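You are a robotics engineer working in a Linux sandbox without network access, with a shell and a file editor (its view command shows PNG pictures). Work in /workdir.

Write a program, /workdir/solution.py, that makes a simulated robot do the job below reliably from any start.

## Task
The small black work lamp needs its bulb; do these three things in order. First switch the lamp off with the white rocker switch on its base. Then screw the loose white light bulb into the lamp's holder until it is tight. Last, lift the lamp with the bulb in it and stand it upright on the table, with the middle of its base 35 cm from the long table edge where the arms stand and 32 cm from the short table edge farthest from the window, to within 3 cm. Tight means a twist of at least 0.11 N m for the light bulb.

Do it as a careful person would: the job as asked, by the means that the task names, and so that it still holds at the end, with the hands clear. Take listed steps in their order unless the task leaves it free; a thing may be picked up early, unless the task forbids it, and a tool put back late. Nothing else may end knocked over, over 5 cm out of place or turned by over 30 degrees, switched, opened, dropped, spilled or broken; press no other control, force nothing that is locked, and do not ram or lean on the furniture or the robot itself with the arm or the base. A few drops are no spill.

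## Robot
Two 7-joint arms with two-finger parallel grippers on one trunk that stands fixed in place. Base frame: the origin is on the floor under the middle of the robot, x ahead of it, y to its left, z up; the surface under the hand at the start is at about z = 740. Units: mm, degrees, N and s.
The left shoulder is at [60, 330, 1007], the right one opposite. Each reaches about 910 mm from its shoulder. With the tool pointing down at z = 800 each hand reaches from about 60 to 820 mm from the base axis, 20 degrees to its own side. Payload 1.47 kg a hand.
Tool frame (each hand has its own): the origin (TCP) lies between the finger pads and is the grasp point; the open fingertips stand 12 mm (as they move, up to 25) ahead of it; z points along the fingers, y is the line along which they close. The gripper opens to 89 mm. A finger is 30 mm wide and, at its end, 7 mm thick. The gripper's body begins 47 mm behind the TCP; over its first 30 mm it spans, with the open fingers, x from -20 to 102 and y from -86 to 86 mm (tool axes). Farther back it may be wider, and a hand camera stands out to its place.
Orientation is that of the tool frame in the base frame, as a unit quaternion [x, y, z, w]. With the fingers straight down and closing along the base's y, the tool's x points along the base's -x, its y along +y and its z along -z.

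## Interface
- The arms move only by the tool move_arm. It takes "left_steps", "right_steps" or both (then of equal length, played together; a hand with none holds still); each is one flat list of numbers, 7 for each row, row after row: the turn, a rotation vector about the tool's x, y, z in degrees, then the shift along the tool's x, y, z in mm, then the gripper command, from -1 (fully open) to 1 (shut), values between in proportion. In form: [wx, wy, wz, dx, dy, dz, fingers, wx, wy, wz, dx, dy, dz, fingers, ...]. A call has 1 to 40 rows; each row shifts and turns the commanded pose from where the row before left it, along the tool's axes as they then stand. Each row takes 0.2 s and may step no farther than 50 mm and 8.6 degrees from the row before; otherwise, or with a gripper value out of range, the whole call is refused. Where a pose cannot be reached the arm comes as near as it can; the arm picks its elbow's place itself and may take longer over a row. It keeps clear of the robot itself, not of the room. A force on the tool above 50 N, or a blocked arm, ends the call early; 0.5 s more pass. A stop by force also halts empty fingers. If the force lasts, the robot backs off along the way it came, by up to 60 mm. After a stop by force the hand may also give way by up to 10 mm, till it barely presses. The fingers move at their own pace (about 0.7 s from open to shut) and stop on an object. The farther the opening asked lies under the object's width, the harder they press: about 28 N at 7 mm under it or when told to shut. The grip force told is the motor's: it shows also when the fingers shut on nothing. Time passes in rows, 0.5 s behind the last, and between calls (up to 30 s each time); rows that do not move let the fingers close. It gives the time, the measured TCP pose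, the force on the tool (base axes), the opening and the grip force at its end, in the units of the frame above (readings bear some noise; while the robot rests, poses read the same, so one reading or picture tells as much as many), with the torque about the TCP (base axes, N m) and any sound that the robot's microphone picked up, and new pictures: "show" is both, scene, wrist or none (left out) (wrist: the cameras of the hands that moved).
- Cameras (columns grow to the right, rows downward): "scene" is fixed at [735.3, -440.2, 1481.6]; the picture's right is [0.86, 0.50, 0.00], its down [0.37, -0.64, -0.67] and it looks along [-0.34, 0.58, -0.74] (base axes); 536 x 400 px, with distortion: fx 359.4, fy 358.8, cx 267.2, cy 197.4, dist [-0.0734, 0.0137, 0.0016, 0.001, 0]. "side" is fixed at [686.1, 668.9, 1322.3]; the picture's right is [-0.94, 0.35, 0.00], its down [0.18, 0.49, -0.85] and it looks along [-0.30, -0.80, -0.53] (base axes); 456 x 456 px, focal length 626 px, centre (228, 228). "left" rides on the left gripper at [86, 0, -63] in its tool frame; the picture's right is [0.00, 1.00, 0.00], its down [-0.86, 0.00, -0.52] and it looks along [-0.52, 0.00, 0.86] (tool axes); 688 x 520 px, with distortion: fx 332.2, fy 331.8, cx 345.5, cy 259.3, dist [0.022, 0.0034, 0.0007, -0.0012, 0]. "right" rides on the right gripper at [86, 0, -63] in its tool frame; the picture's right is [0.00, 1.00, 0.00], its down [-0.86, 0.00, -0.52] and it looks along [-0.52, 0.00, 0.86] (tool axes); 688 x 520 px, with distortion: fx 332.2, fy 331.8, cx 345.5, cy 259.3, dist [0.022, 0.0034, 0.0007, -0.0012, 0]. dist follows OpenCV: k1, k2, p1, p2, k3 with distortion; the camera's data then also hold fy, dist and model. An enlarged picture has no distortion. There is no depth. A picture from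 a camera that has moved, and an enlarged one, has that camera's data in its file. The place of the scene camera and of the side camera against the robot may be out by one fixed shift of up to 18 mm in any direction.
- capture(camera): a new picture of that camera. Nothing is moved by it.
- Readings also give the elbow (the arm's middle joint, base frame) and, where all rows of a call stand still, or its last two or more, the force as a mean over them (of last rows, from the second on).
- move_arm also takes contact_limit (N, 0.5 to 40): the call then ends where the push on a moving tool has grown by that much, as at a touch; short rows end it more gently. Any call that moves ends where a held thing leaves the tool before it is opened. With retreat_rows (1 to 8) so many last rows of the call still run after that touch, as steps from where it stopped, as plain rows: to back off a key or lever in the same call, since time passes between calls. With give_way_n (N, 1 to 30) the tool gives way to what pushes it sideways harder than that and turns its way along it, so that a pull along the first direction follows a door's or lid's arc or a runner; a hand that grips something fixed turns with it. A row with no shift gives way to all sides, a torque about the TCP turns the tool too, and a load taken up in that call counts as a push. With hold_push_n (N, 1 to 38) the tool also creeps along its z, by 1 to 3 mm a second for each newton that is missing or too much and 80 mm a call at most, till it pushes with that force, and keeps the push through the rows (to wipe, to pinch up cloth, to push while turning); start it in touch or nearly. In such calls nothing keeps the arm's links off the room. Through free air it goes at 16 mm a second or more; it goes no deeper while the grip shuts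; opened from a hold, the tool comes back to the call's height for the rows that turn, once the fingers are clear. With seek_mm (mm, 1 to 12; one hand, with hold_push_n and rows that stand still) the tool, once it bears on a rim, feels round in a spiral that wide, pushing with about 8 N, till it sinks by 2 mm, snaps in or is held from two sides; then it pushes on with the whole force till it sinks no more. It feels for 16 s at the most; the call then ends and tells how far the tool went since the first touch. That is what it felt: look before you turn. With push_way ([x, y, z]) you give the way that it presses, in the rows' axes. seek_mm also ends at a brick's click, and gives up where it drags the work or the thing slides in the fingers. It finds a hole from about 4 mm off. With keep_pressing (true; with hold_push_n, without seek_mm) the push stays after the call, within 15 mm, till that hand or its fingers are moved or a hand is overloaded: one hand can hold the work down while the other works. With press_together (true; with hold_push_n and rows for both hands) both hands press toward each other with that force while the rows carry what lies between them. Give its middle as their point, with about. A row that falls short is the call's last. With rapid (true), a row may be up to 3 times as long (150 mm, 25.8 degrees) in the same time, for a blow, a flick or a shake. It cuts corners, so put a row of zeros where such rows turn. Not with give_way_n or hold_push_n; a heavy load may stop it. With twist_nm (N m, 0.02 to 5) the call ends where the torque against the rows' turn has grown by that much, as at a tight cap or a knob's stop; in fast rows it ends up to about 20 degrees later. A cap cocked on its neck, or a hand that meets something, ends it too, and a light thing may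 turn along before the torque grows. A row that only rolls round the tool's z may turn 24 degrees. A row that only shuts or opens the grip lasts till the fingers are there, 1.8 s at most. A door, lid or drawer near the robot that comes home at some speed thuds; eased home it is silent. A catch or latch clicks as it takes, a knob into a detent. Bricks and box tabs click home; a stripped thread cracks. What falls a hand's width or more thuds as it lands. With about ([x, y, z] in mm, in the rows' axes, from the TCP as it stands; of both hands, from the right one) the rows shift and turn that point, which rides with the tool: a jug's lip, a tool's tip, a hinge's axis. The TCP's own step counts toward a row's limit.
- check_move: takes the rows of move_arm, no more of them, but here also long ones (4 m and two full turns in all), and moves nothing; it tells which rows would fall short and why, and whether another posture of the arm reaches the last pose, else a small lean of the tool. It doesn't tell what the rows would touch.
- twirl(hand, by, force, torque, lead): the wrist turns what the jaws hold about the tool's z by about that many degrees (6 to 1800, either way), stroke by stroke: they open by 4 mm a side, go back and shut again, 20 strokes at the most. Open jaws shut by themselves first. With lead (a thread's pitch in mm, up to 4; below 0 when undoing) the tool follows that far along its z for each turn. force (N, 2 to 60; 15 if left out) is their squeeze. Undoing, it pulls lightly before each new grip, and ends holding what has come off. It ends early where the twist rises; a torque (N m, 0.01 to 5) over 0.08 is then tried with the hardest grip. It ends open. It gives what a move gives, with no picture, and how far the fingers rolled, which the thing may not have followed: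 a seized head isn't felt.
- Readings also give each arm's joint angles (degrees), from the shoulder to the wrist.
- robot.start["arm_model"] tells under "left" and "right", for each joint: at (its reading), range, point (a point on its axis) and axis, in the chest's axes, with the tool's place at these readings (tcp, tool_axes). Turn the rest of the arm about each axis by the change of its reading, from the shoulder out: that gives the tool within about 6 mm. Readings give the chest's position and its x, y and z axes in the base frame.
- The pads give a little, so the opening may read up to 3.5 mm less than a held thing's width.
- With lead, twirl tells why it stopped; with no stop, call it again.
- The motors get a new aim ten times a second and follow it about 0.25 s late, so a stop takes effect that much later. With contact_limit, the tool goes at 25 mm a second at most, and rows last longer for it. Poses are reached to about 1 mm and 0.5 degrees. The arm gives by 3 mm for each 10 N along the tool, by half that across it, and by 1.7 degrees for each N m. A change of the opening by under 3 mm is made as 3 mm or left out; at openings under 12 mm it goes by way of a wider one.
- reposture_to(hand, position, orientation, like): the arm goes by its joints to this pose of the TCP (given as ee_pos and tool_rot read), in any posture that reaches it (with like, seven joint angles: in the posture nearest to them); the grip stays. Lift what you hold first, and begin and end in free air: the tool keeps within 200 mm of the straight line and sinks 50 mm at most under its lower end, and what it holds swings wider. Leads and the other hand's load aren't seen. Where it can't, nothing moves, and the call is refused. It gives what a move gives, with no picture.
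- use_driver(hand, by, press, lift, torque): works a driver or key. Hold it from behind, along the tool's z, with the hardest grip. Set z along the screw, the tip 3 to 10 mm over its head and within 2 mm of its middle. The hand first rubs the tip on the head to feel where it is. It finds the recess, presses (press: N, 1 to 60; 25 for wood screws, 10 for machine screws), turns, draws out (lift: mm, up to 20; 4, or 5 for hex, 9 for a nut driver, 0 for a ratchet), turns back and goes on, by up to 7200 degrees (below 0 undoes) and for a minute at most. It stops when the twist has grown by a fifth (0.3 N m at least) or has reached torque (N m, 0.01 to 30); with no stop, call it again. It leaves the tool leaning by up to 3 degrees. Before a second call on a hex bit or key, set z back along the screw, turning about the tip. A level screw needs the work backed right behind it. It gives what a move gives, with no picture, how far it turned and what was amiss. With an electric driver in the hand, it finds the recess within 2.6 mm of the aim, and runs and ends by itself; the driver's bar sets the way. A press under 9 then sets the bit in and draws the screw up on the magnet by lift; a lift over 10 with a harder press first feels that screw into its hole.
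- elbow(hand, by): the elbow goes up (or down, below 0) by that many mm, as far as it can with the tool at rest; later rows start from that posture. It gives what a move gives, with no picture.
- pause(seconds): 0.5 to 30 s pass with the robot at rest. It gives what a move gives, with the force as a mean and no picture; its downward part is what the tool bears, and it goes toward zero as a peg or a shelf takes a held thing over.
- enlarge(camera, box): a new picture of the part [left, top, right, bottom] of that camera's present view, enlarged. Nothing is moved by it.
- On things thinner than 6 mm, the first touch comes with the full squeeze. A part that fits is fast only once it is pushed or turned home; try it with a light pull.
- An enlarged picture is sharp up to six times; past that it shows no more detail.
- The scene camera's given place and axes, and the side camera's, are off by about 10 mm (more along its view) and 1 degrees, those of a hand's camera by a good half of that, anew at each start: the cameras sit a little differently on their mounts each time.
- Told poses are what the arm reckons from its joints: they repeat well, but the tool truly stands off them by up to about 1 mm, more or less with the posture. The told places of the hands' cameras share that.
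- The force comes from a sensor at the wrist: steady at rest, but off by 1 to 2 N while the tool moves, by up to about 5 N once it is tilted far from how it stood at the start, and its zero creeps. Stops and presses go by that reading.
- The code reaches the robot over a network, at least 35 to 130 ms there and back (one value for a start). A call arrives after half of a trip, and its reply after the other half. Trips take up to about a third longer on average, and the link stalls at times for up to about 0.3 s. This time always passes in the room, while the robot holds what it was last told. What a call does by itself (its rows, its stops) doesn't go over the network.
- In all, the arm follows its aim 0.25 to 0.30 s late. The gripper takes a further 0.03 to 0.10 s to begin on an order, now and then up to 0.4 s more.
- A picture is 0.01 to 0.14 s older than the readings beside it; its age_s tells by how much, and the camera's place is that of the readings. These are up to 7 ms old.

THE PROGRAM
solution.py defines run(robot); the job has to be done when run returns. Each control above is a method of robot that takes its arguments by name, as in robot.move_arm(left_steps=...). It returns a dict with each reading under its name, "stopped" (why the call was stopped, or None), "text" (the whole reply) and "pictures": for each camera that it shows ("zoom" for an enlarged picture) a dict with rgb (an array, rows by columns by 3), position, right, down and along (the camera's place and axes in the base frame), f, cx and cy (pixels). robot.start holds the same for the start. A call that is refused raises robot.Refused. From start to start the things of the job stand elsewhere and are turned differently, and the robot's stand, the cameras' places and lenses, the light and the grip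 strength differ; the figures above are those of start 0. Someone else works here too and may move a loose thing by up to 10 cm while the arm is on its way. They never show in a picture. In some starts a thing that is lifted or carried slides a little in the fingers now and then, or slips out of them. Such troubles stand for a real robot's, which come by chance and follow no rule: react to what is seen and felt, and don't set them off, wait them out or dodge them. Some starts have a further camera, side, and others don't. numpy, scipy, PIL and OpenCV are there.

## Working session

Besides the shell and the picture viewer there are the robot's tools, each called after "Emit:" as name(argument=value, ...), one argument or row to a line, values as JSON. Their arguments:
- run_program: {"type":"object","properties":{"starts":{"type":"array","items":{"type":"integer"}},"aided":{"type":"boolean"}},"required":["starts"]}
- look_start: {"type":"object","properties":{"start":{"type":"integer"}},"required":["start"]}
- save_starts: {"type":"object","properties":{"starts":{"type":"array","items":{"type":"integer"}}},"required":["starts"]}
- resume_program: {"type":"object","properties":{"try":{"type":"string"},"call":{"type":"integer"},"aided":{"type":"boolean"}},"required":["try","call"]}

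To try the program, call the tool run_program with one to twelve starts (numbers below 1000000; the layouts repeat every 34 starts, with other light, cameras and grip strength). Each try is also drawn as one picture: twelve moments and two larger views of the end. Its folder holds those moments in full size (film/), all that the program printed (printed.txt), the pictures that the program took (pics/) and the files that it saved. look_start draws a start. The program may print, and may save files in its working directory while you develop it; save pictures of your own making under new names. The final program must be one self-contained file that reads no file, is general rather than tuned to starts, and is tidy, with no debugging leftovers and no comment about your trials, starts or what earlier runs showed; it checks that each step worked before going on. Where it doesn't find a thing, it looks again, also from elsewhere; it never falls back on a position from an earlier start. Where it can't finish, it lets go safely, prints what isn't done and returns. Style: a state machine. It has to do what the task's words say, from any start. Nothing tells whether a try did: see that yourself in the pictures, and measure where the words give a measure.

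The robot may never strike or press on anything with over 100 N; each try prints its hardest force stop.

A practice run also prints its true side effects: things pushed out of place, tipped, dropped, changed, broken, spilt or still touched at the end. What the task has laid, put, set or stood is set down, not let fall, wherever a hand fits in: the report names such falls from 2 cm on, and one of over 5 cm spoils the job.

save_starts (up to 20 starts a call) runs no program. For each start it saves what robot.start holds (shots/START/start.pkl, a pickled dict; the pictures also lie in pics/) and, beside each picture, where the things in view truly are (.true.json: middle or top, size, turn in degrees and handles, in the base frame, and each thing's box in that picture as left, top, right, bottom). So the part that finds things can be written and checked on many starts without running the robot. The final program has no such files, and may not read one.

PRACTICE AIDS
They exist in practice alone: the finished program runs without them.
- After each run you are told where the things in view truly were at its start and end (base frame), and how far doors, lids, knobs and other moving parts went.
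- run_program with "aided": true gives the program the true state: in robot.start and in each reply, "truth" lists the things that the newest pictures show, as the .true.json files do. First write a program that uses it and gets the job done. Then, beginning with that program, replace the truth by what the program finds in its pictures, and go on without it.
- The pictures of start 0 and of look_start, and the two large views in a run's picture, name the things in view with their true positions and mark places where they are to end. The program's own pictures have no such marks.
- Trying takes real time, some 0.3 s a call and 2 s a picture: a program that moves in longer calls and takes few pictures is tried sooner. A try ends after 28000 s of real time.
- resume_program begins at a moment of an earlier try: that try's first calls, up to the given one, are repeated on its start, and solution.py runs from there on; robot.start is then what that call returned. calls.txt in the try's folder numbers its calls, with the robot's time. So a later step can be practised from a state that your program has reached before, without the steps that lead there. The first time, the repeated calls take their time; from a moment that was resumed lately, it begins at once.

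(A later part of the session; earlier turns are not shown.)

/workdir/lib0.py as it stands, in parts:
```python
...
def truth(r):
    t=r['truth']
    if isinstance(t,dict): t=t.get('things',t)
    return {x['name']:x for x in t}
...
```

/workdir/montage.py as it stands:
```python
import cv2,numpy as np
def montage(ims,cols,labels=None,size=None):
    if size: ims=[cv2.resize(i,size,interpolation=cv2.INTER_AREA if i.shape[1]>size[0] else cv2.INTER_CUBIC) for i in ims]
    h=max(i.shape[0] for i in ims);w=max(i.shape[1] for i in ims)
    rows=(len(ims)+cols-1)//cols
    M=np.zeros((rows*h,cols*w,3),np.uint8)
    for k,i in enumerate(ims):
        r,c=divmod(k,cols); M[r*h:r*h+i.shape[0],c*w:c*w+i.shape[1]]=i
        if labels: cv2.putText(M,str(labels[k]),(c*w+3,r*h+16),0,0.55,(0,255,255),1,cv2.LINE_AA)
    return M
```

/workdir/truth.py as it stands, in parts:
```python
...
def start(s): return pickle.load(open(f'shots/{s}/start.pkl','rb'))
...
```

```bash
cd /workdir; cat > kin.py <<'E'
import numpy as np
from scipy.spatial.transform import Rotation as Rot
def rotm(v):
    import cv2
    return cv2.Rodrigues(np.asarray(v,float))[0]
def rotv(R):
    import cv2
    return cv2.Rodrigues(R)[0].ravel()
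class Chain:
    def __init__(s,start,side):
        m=start['arm_model'][side]; C=np.array(start['chest axes']).T; o=np.array(start['chest position'])
        s.at=np.radians(m['at']); s.lim=np.radians(m['range']); s.pt=np.array(m['point'])@C.T+o; s.ax=np.array(m['axis'])@C.T; s.ax/=np.linalg.norm(s.ax,axis=1)[:,None]
        s.tcp=C@m['tcp']+o; s.R=Rot.from_quat(start[side+'_tool_rot']).as_matrix()
    def fk(s,q):
        R=np.eye(3);t=np.zeros(3);P=np.empty((7,3));A=np.empty((7,3))
        for i in range(7):
            P[i]=R@s.pt[i]+t;A[i]=R@s.ax[i]
            R=R@rotm(s.ax[i]*(q[i]-s.at[i]));t=P[i]-R@s.pt[i]
        return R@s.tcp+t,R@s.R,P,A
    def step(s,q,p,R,n=3,W=np.ones(7)):
        for _ in range(n):
            t,Rt,P,A=s.fk(q)
            J=np.vstack([np.cross(A,t-P).T/300,A.T])*W; e=np.r_[(p-t)/300,rotv(R@Rt.T)]
            q=q+W*(J.T@np.linalg.solve(J@J.T+1e-4*np.eye(6),e))
        return q
if __name__=='__main__':
    import pickle,truth
    np.set_printoptions(precision=0,suppress=True,linewidth=200)
    for st in (8,13,27):
      P=pickle.load(open(f'runs/012_start{st}/pics.pkl','rb'))
      for side in('right',) if st==13 else ('left',):
        c=Chain(truth.start(st),side); prev=None
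        for p in P:
            s=p['state'];q=np.radians(s[side+'_joint angles']);t=np.array(s[side+'_ee_pos']);R=Rot.from_quat(s[side+'_tool_rot']).as_matrix()
            if prev is not None and np.linalg.norm(prev[1]-t)>3:
                e=prev[0];w=rotv(prev[2].T@R)
                for k in range(1,31): e=c.step(e,prev[1]+(t-prev[1])*k/30,prev[2]@rotm(w*k/30))
                print(st,np.degrees(q),np.degrees(e),np.round(np.linalg.norm(c.fk(q)[0]-t),1))
            prev=(q,t,R)
    for st in range(0,40,3):
        d=truth.start(st); print(st,np.array(d['left_joint angles']),np.array(d['right_joint angles']))
E
python3 kin.py
```

```text
8 [  39.  -40.  -10.  132.   -0.   98. -148.] [  39.  -40.  -10.  133.   -0.   98. -148.] 0.2
8 [  52.  -23.  -31.  118.  -12.   74. -176.] [  43.  -21.  -24.  118.   -9.   74. -179.] 0.7
8 [  53.   18.  -21.  103.   -5.   57. -104.] [  55.   18.  -23.  103.   -4.   57. -105.] 0.3
8 [  40.   15.  -15.  105.    4.   58. -156.] [  41.   15.  -17.  105.    4.   58. -157.] 0.5
8 [ -55.   29.   84.  119.  -34.   52. -176.] [  34.    5.  -14.  120.    7.   45. -204.] 0.3
8 [  12.   48.   51.   68.  -38.   78. -121.] [  12.   48.   51.   68.  -38.   78. -121.] 0.6
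8 [ 31.  52.  37.  56. -42.  83. -77.] [ 30.  52.  38.  56. -43.  83. -76.] 0.2
13 [  66.  -32.  -20.  126.   -1.   92. -130.] [  67.  -32.  -20.  126.   -1.   92. -129.] 0.3
13 [  67.  -24.  -39.  116.  -17.   75. -168.] [  66.  -24.  -39.  116.  -17.   75. -168.] 0.5
13 [ 160.  -45. -115.   87.  -47.   64. -154.] [  58.   33.  -41.   89.   26.   56. -195.] 0.4
13 [ 175.  -68.  -96.   58.  -71.   95. -117.] [ 181.  -53. -127.   60.  -42.   81. -124.] 0.3
13 [ 145.  -71.  -80.   99.  -73.   96. -103.] [ 146.  -72.  -79.   99.  -74.   97. -103.] 0.6
13 [ 129.  -80.  -74.  119.  -83.   89. -134.] [ 129.  -79.  -74.  119.  -82.   88. -134.] 0.1
27 [  74.  -50.  -31.  132.  -14.  101. -128.] [  74.  -50.  -31.  132.  -14.  101. -127.] 0.4
27 [  87.  -39.  -52.  116.  -33.   83. -158.] [  86.  -39.  -51.  116.  -32.   83. -158.] 0.7
27 [  91.    9.  -60.  119.   -3.   53. -107.] [  92.   10.  -61.  119.   -2.   53. -107.] 0.4
27 [  81.    4.  -57.  121.    2.   54. -157.] [  83.    5.  -59.  121.    3.   54. -157.] 0.4
27 [ 100.  -32.  -76.  132.  -36.   51. -175.] [  80.  -13.  -60.  133.  -11.   44. -194.] 0.3
27 [ 170.  -30. -115.  102.  -33.   66. -114.] [ 173.  -28. -119.  103.  -29.   65. -116.] 0.3
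27 [175. -60. -92.  93. -70.  94. -59.] [ 189.  -31. -127.   96.  -39.   70.  -73.] 0.6
0 [  46.  -32.  -24.  117.  -12.   93. -155.] [  55.  -20.  -17.  120.   -6.   80. -140.]
3 [  58.  -20.  -30.  115.  -10.   83. -149.] [  48.  -17.  -10.  117.   -3.   80. -141.]
6 [  68.  -24.  -39.  121.  -15.   78. -145.] [  84.  -27.  -49.  118.  -21.   80. -139.]
9 [  38.  -18.  -14.  116.   -5.   82. -155.] [  83.  -21.  -50.  118.  -16.   77. -141.]
12 [  40.  -15.  -14.  121.   -4.   73. -153.] [  84.  -27.  -50.  119.  -21.   80. -139.]
15 [  51.  -18.  -13.  116.   -4.   82. -141.] [  56.  -26.  -19.  117.   -8.   88. -141.]
18 [-33.  -6.  22. 114.   2.  72. 168.] [  36.   -8.    5.  110.    1.   78. -140.]
21 [  40.  -13.  -14.  122.   -3.   71. -153.] [  79.  -35.  -46.  124.  -25.   82. -138.]
24 [  70.  -22.  -41.  123.  -15.   74. -145.] [  47.  -17.  -10.  108.   -3.   88. -142.]
27 [  75.  -46.  -40.  122.  -28.   96. -138.] [  38.  -12.    0.  108.    0.   84. -142.]
30 [  85.  -35.  -48.  118.  -25.   86. -136.] [  47.  -18.  -10.  118.   -3.   80. -142.]
33 [  58.  -20.  -30.  116.  -10.   82. -149.] [  47.  -15.   -9.  106.   -2.   89. -141.]
36 [  82.  -47.  -45.  125.  -31.   91. -134.] [  44.  -14.   -6.  109.   -2.   85. -141.]
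39 [-68. -20.  51. 118.  16.  76. 157.] [  44.  -12.   -5.  105.   -1.   87. -141.]
```

```bash
cd /workdir && ls && cat lib0.py && cat exp6.py && cat kin.py && cat truth.py show.py pr.py
```

```text
exp1.py
exp2.py
exp3.py
exp4.py
exp5.py
exp6.py
g.py
kin.py
lib0.py
montage.py
pics
pr.py
runs
shots
show.py
solution.py
start0
truth.py
v
import numpy as np, cv2, pickle
from scipy.spatial.transform import Rotation as Rot
np.set_printoptions(precision=2,suppress=True,linewidth=200)
def unit(v):
    v=np.asarray(v,float); return v/np.linalg.norm(v)
def frame(z,xhint):
    z=unit(z); x=unit(np.asarray(xhint,float)-z*np.dot(xhint,z)); return np.column_stack([x,np.cross(z,x),z])
def Rz(a): return Rot.from_euler('z',a,degrees=True).as_matrix()
def Ry(a): return Rot.from_euler('y',a,degrees=True).as_matrix()
def Rx(a): return Rot.from_euler('x',a,degrees=True).as_matrix()
DOWN=frame([0,0,-1],[-1,0,0])
class Hand:
    def __init__(s,bot,name): s.b=bot;s.n=name;s.g=-1.
    @property
    def p(s): return np.array(s.b.last[s.n+'_ee_pos'],float)
    @property
    def R(s): return Rot.from_quat(s.b.last[s.n+'_tool_rot']).as_matrix()
    def rows(s,p,R=None,g=None,step=40,turn=8,frm=None):
        p0,R0=frm or (s.p,s.R)
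        R=R0 if R is None else R
        if g is not None: s.g=g
        w=Rot.from_matrix(R0.T@R).as_rotvec(degrees=True); d=np.asarray(p,float)-p0
        n=int(max(1,np.ceil(np.linalg.norm(d)/step),np.ceil(np.linalg.norm(w)/turn)))
        out=[]
        for k in range(n):
            Rk=R0@Rot.from_rotvec(w*k/n,degrees=True).as_matrix()
            out.append([*(w/n),*(Rk.T@d/n),s.g])
        return out
    def play(s,rows,**kw):
        while rows:
            r=s.b.call('move_arm',**{s.n+'_steps':[float(x) for q in rows[:40] for x in q]},**kw); rows=rows[40:]
            if r['stopped']: break
        return r
    def go(s,p,R=None,g=None,step=40,turn=8,**kw):
        r=s.play(s.rows(p,R,g,step,turn),**kw)
        print('   goal',np.array(p,float),'err',s.p-p, 'ang',None if R is None else round(np.degrees(Rot.from_matrix(s.R.T@R).magnitude()),2))
        return r
    def grip(s,g,**kw):
        s.g=g; return s.play([[0,0,0,0,0,0,g]],**kw)
    def check(s,p,R):
        r=s.b.robot.check_move(**{s.n+'_steps':[float(x) for q in s.rows(p,R) for x in q]}); print('CHECK',np.array(p),r['text'][:600]); return r
class Bot:
    def __init__(s,robot):
        s.robot=robot; s.last=dict(robot.start); s.L=Hand(s,'left'); s.Rh=Hand(s,'right'); s.pics=[]; s.verbose=False
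    def call(s,name,**kw):
        r=getattr(s.robot,name)(**kw)
        s.last.update({k:v for k,v in r.items() if k!='pictures'})
        if s.verbose: print(name,r['text'])
        else:
            h='left' if 'left_steps' in kw or kw.get('hand')=='left' else 'right'
            if name not in('capture','enlarge'):
                print(name,h,{k:v for k,v in kw.items() if 'steps' not in k},'t',r.get('clock'),r.get(h+'_ee_pos'),'F',r.get(h+'_force'),'T',r.get(h+'_ft_torque'),'w',r.get(h+'_width'),r.get(h+'_gripper_force'),'q',r.get(h+'_joint angles'),'STOP' if r['stopped'] else '',r['stopped'] or '',{k:v for k,v in r.items() if not k.startswith(('left_','right_','chest')) and k not in('text','pictures','clock','stopped','truth')})
        for c,p in r.get('pictures',{}).items():
            s.pics.append(dict(p,cam=c,src=kw.get('camera',c),truth=r.get('truth'),state={k:v for k,v in s.last.items() if k.startswith(('left_','right_'))}))
        return r
    def save(s): pickle.dump(s.pics,open('pics.pkl','wb'))
def truth(r):
    t=r['truth']
    if isinstance(t,dict): t=t.get('things',t)
    return {x['name']:x for x in t}
def project(pic,P):
    d=np.asarray(P,float)-pic['position']; z=d@pic['along']
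    return np.array([pic['cx']+pic['f']*(d@pic['right'])/z,pic['cy']+pic['f']*(d@pic['down'])/z])
def tilted(az,tilt):
    return Rz(az-180)@Ry(-tilt)@DOWN
def run(robot):
    b=Bot(robot); R=b.Rh; L=b.L
    T=truth(robot.start); lamp=np.array(T['work lamp']['centre']); bulb=np.array(T['light bulb']['centre'])
    for c,p in robot.start['pictures'].items():
        b.pics.append(dict(p,cam=c,src=c,truth=robot.start['truth'],state={k:v for k,v in b.last.items() if k.startswith(('left_','right_'))},tag='start'))
    def both(pl,Rl,pr,Rr,**kw):
        a=L.rows(pl,Rl);c=R.rows(pr,Rr);n=max(len(a),len(c))+1
        a+=[[0]*6+[-1]]*(n-len(a));c+=[[0]*6+[-1]]*(n-len(c))
        b.call('move_arm',left_steps=[float(x) for q in a for x in q],right_steps=[float(x) for q in c for x in q],**kw)
    def tag(t):
        for p in b.pics: p.setdefault('tag',t)
    both([260,220,1070],tilted(180,-12),[260,-120,1070],tilted(180,-12),show='wrist'); tag('edge')
    both([460,230,1090],tilted(160,8),[460,-200,1090],tilted(200,8),show='wrist'); tag('far')
    left=np.hypot(*(lamp[:2]-[60,330]))<np.hypot(*(lamp[:2]-[60,-330]))-30
    if left: H=L; R.go([270,-380,1080],DOWN); azs=(220,180,140)
    else: H=R; L.go([270,380,1080],DOWN); azs=(205,170,135)
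    for P,views,name in ((lamp,[(azs[0],48,250),(azs[1],56,240),(azs[2],48,250)],'lamp'),(bulb,[(azs[1],56,240),(azs[0],45,240)],'bulb')):
        for az,el,d in views:
            A=tilted(az,58.8-el); C=P+d*np.array([np.cos(np.radians(el))*np.cos(np.radians(az)),np.cos(np.radians(el))*np.sin(np.radians(az)),np.sin(np.radians(el))])
            r=H.play(H.rows(C-A@[86,0,-63],A)+[[0]*6+[-1]]*2,show='wrist'); tag(name+'_wide')
            u=project(r['pictures'][H.n],P)
            b.call('enlarge',camera=H.n,box=[int(u[0]-110),int(u[1]-90),int(u[0]+110),int(u[1]+90)]); tag(name)
    b.save()
import numpy as np
from scipy.spatial.transform import Rotation as Rot
def rotm(v):
    import cv2
    return cv2.Rodrigues(np.asarray(v,float))[0]
def rotv(R):
    import cv2
    return cv2.Rodrigues(R)[0].ravel()
class Chain:
    def __init__(s,start,side):
        m=start['arm_model'][side]; C=np.array(start['chest axes']).T; o=np.array(start['chest position'])
        s.at=np.radians(m['at']); s.lim=np.radians(m['range']); s.pt=np.array(m['point'])@C.T+o; s.ax=np.array(m['axis'])@C.T; s.ax/=np.linalg.norm(s.ax,axis=1)[:,None]
        s.tcp=C@m['tcp']+o; s.R=Rot.from_quat(start[side+'_tool_rot']).as_matrix()
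    def fk(s,q):
        R=np.eye(3);t=np.zeros(3);P=np.empty((7,3));A=np.empty((7,3))
        for i in range(7):
            P[i]=R@s.pt[i]+t;A[i]=R@s.ax[i]
            R=R@rotm(s.ax[i]*(q[i]-s.at[i]));t=P[i]-R@s.pt[i]
        return R@s.tcp+t,R@s.R,P,A
    def step(s,q,p,R,n=3,W=np.ones(7)):
        for _ in range(n):
            t,Rt,P,A=s.fk(q)
            J=np.vstack([np.cross(A,t-P).T/300,A.T])*W; e=np.r_[(p-t)/300,rotv(R@Rt.T)]
            q=q+W*(J.T@np.linalg.solve(J@J.T+1e-4*np.eye(6),e))
        return q
if __name__=='__main__':
    import pickle,truth
    np.set_printoptions(precision=0,suppress=True,linewidth=200)
    for st in (8,13,27):
      P=pickle.load(open(f'runs/012_start{st}/pics.pkl','rb'))
      for side in('right',) if st==13 else ('left',):
        c=Chain(truth.start(st),side); prev=None
        for p in P:
            s=p['state'];q=np.radians(s[side+'_joint angles']);t=np.array(s[side+'_ee_pos']);R=Rot.from_quat(s[side+'_tool_rot']).as_matrix()
            if prev is not None and np.linalg.norm(prev[1]-t)>3:
                e=prev[0];w=rotv(prev[2].T@R)
                for k in range(1,31): e=c.step(e,prev[1]+(t-prev[1])*k/30,prev[2]@rotm(w*k/30))
                print(st,np.degrees(q),np.degrees(e),np.round(np.linalg.norm(c.fk(q)[0]-t),1))
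            prev=(q,t,R)
    for st in range(0,40,3):
        d=truth.start(st); print(st,np.array(d['left_joint angles']),np.array(d['right_joint angles']))
import json,glob,pickle,numpy as np
def things(s):
    out={}
    for f in sorted(glob.glob(f'shots/{s}/pics/*.true.json')):
        for t in json.load(open(f))['things']:
            out.setdefault(t['name'],t)
    return out
def start(s): return pickle.load(open(f'shots/{s}/start.pkl','rb'))
if __name__=='__main__':
  for s in range(40):
    t=things(s); d=start(s)
    L=t['work lamp'];B=t['light bulb'];S=t.get('lamp switch');P=t.get('lamp plug');T=t.get('table corner')
    print(s,'L',L['centre'],L['size'],L['yaw'],'B',B['centre'],B['size'],B['tilt'],'S',S and (S['centre'],S['axis'],S['now']),'P',P and P['centre'],'T',T and (T['top'],T['yaw']),list(d['pictures']))
  for s in range(40):
    d=start(s); t=things(s)
    print(s,d['left_ee_pos'],d['right_ee_pos'],d['chest position'],d['chest axes'][0],d['pictures']['scene']['position'],d['pictures']['scene']['along'],[k for k in t if 'lamp' not in k])
import cv2,glob,sys
from montage import *
d=sys.argv[1]; pat=sys.argv[2] if len(sys.argv)>2 else 'zoom'; cols=int(sys.argv[3]) if len(sys.argv)>3 else 4; w=int(sys.argv[4]) if len(sys.argv)>4 else 400
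fs=sorted(glob.glob(glob.glob(f'runs/{d}*')[0]+f'/pics/*{pat}*.png'))
fs=[f for f in fs if '000_' not in f]
if len(sys.argv)>5: fs=eval('fs['+sys.argv[5]+']')
ims=[cv2.imread(f) for f in fs]
ims=[cv2.resize(i,None,fx=w/max(i.shape[:2]),fy=w/max(i.shape[:2]),interpolation=cv2.INTER_AREA) for i in ims]
cv2.imwrite('v/a.png',montage(ims,cols,[f.split('/')[-1][:-4] for f in fs]))
import sys,glob,re
d=glob.glob(f'runs/{sys.argv[1]}*')[0]
for l in open(d+'/printed.txt'):
    if l.startswith('   goal'): continue
    l=re.sub(r'\{?"(right|left) joints allow[^\]]*\]\}?,?','',l.rstrip())
    if 'q' not in sys.argv[2:]: l=re.sub(r' q \[[^\]]*\]','',l)
    l=l.replace('move_arm ','').replace('hold_push_n','push').replace('work lamp','L').replace('light bulb','B').replace('.0,',',').replace('.0]',']').replace("'",'')
    print(l[:230])
```

```bash
cd /workdir && cat montage.py && cat > pk.py <<'E'
import pickle,glob
def load(run,st): return pickle.load(open(f'runs/{run}_start{st}/pics.pkl','rb'))
if __name__=='__main__':
    import cv2,sys,numpy as np
    from montage import montage
    P=load(sys.argv[1],sys.argv[2]); tags=sys.argv[3].split(','); w=int(sys.argv[4]); cols=int(sys.argv[5])
    S=[p for p in P if p.get('tag') in tags or tags==['all']]
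    ims=[cv2.resize(p['rgb'][...,::-1],None,fx=w/max(p['rgb'].shape[:2]),fy=w/max(p['rgb'].shape[:2]),interpolation=cv2.INTER_AREA) for p in S]
    cv2.imwrite('v/a.png',montage(ims,cols,[f"{p.get('tag')} {p['src']}" for p in S]))
E
python pk.py 012 8 start,edge,far 500 3; python -c "
import pk
P=pk.load('012',8)
for p in P: print(p['tag'],p['src'],p['rgb'].shape,[k for k in p if k not in('rgb','truth','state')])
print(P[0]['truth'])
"
```

```text
import cv2,numpy as np
def montage(ims,cols,labels=None,size=None):
    if size: ims=[cv2.resize(i,size,interpolation=cv2.INTER_AREA if i.shape[1]>size[0] else cv2.INTER_CUBIC) for i in ims]
    h=max(i.shape[0] for i in ims);w=max(i.shape[1] for i in ims)
    rows=(len(ims)+cols-1)//cols
    M=np.zeros((rows*h,cols*w,3),np.uint8)
    for k,i in enumerate(ims):
        r,c=divmod(k,cols); M[r*h:r*h+i.shape[0],c*w:c*w+i.shape[1]]=i
        if labels: cv2.putText(M,str(labels[k]),(c*w+3,r*h+16),0,0.55,(0,255,255),1,cv2.LINE_AA)
    return M
start scene (400, 536, 3) ['position', 'right', 'down', 'along', 'f', 'cx', 'cy', 'fy', 'dist', 'model', 'age_s', 'cam', 'src', 'tag']
start right (520, 688, 3) ['position', 'right', 'down', 'along', 'f', 'cx', 'cy', 'fy', 'dist', 'model', 'age_s', 'cam', 'src', 'tag']
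start left (520, 688, 3) ['position', 'right', 'down', 'along', 'f', 'cx', 'cy', 'fy', 'dist', 'model', 'age_s', 'cam', 'src', 'tag']
start side (456, 456, 3) ['position', 'right', 'down', 'along', 'f', 'cx', 'cy', 'age_s', 'cam', 'src', 'tag']
edge right (520, 688, 3) ['position', 'right', 'down', 'along', 'f', 'cx', 'cy', 'fy', 'dist', 'model', 'age_s', 'cam', 'src', 'tag']
edge left (520, 688, 3) ['position', 'right', 'down', 'along', 'f', 'cx', 'cy', 'fy', 'dist', 'model', 'age_s', 'cam', 'src', 'tag']
far right (520, 688, 3) ['position', 'right', 'down', 'along', 'f', 'cx', 'cy', 'fy', 'dist', 'model', 'age_s', 'cam', 'src', 'tag']
far left (520, 688, 3) ['position', 'right', 'down', 'along', 'f', 'cx', 'cy', 'fy', 'dist', 'model', 'age_s', 'cam', 'src', 'tag']
lamp_wide left (520, 688, 3) ['position', 'right', 'down', 'along', 'f', 'cx', 'cy', 'fy', 'dist', 'model', 'age_s', 'cam', 'src', 'tag']
lamp left (516, 688, 3) ['position', 'right', 'down', 'along', 'f', 'cx', 'cy', 'age_s', 'cam', 'src', 'tag']
lamp_wide left (520, 688, 3) ['position', 'right', 'down', 'along', 'f', 'cx', 'cy', 'fy', 'dist', 'model', 'age_s', 'cam', 'src', 'tag']
lamp left (516, 688, 3) ['position', 'right', 'down', 'along', 'f', 'cx', 'cy', 'age_s', 'cam', 'src', 'tag']
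lamp_wide left (520, 688, 3) ['position', 'right', 'down', 'along', 'f', 'cx', 'cy', 'fy', 'dist', 'model', 'age_s', 'cam', 'src', 'tag']
lamp left (516, 688, 3) ['position', 'right', 'down', 'along', 'f', 'cx', 'cy', 'age_s', 'cam', 'src', 'tag']
bulb_wide left (520, 688, 3) ['position', 'right', 'down', 'along', 'f', 'cx', 'cy', 'fy', 'dist', 'model', 'age_s', 'cam', 'src', 'tag']
bulb left (516, 688, 3) ['position', 'right', 'down', 'along', 'f', 'cx', 'cy', 'age_s', 'cam', 'src', 'tag']
bulb_wide left (520, 688, 3) ['position', 'right', 'down', 'along', 'f', 'cx', 'cy', 'fy', 'dist', 'model', 'age_s', 'cam', 'src', 'tag']
bulb left (516, 688, 3) ['position', 'right', 'down', 'along', 'f', 'cx', 'cy', 'age_s', 'cam', 'src', 'tag']
[{'name': 'lamp switch', 'centre': [617.0, 77.0, 758.0], 'handles': [[617.0, 77.0, 761.0]], 'moves': 'turns', 'axis': [-0.68, -0.73, 0.0], 'pivot': [617.0, 77.0, 757.0], 'now': 10.0, 'shut_open': [-10.0, 10.0]}, {'name': 'work lamp', 'centre': [598.0, 92.0, 790.0], 'size': [78.0, 78.0, 101.0], 'yaw': 47.0, 'tilt': 0, 'foot_top_z': [740.0, 841.0]}, {'name': 'table corner', 'top': [630.0, -120.0, 740.0], 'size': [240.0, 160.0], 'yaw': -90.0}, {'name': 'light bulb', 'centre': [600.0, -100.0, 792.0], 'size': [54.0, 54.0, 104.0], 'yaw': -90.0, 'tilt': 0, 'foot_top_z': [740.0, 844.0]}, {'name': 'lamp plug', 'centre': [630.0, 184.0, 806.0], 'size': [36.0, 40.0, 43.0], 'yaw': 0.0, 'tilt': 90, 'foot_top_z': [786.0, 826.0]}, {'name': 'lamp cord', 'centre': [580.0, 90.0, 775.0], 'corners': [[630.0, 173.0, 776.0], [628.0, 174.0, 769.0], [560.0, 30.0, 799.0], [576.0, 15.0, 764.0]], 'top_z': 808.0}, {'name': 'memory stick', 'centre': [627.0, -190.0, 744.0], 'size': [8.0, 17.0, 54.0], 'yaw': -10.0, 'tilt': 90, 'foot_top_z': [740.0, 748.0]}, {'name': 'memory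 stick', 'centre': [635.0, -221.0, 744.0], 'size': [8.0, 17.0, 54.0], 'yaw': -1.0, 'tilt': 90, 'foot_top_z': [740.0, 748.0]}, {'name': 'fan speed button', 'centre': [817.0, -114.0, 1073.0], 'handles': [[816.0, -114.0, 1075.0]], 'moves': 'slides', 'axis': [0.51, 0.02, -0.86], 'now': -0.0, 'shut_open': [0.0, 2.0]}, {'name': 'memory stick', 'centre': [627.0, -251.0, 744.0], 'size': [8.0, 17.0, 54.0], 'yaw': 8.0, 'tilt': 90, 'foot_top_z': [740.0, 748.0]}, {'name': 'reset button', 'centre': [822.0, -137.0, 1074.0], 'handles': [[821.0, -137.0, 1076.0]], 'moves': 'slides', 'axis': [0.47, 0.13, -0.87], 'now': -0.0, 'shut_open': [0.0, 2.0]}, {'name': 'power button', 'centre': [821.0, -83.0, 1073.0], 'handles': [[820.0, -83.0, 1075.0]], 'moves': 'slides', 'axis': [0.49, -0.13, -0.86], 'now': -0.0, 'shut_open': [0.0, 2.0]}, {'name': 'bit case lid', 'centre': [749.0, 186.0, 759.0], 'handles': [[766.0, 165.0, 758.0]], 'moves': 'turns', 'axis': [-0.77, -0.64, 0.0], 'pivot': [733.0, 204.0, 756.0], 'now': -0.0, 'shut_open': [0.0, 150.0]}, {'name': 'tester switch', 'centre': [662.0, -405.0, 771.0], 'handles': [[661.0, -405.0, 774.0]], 'moves': 'turns', 'axis': [0.0, 1.0, 0.0], 'pivot': [662.0, -405.0, 770.0], 'now': -10.0, 'shut_open': [-10.0, 10.0]}, {'name': 'bit case', 'centre': [748.0, 186.0, 748.0], 'size': [48.0, 80.0, 16.0], 'yaw': -50.0, 'tilt': 0, 'foot_top_z': [740.0, 756.0]}]
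```

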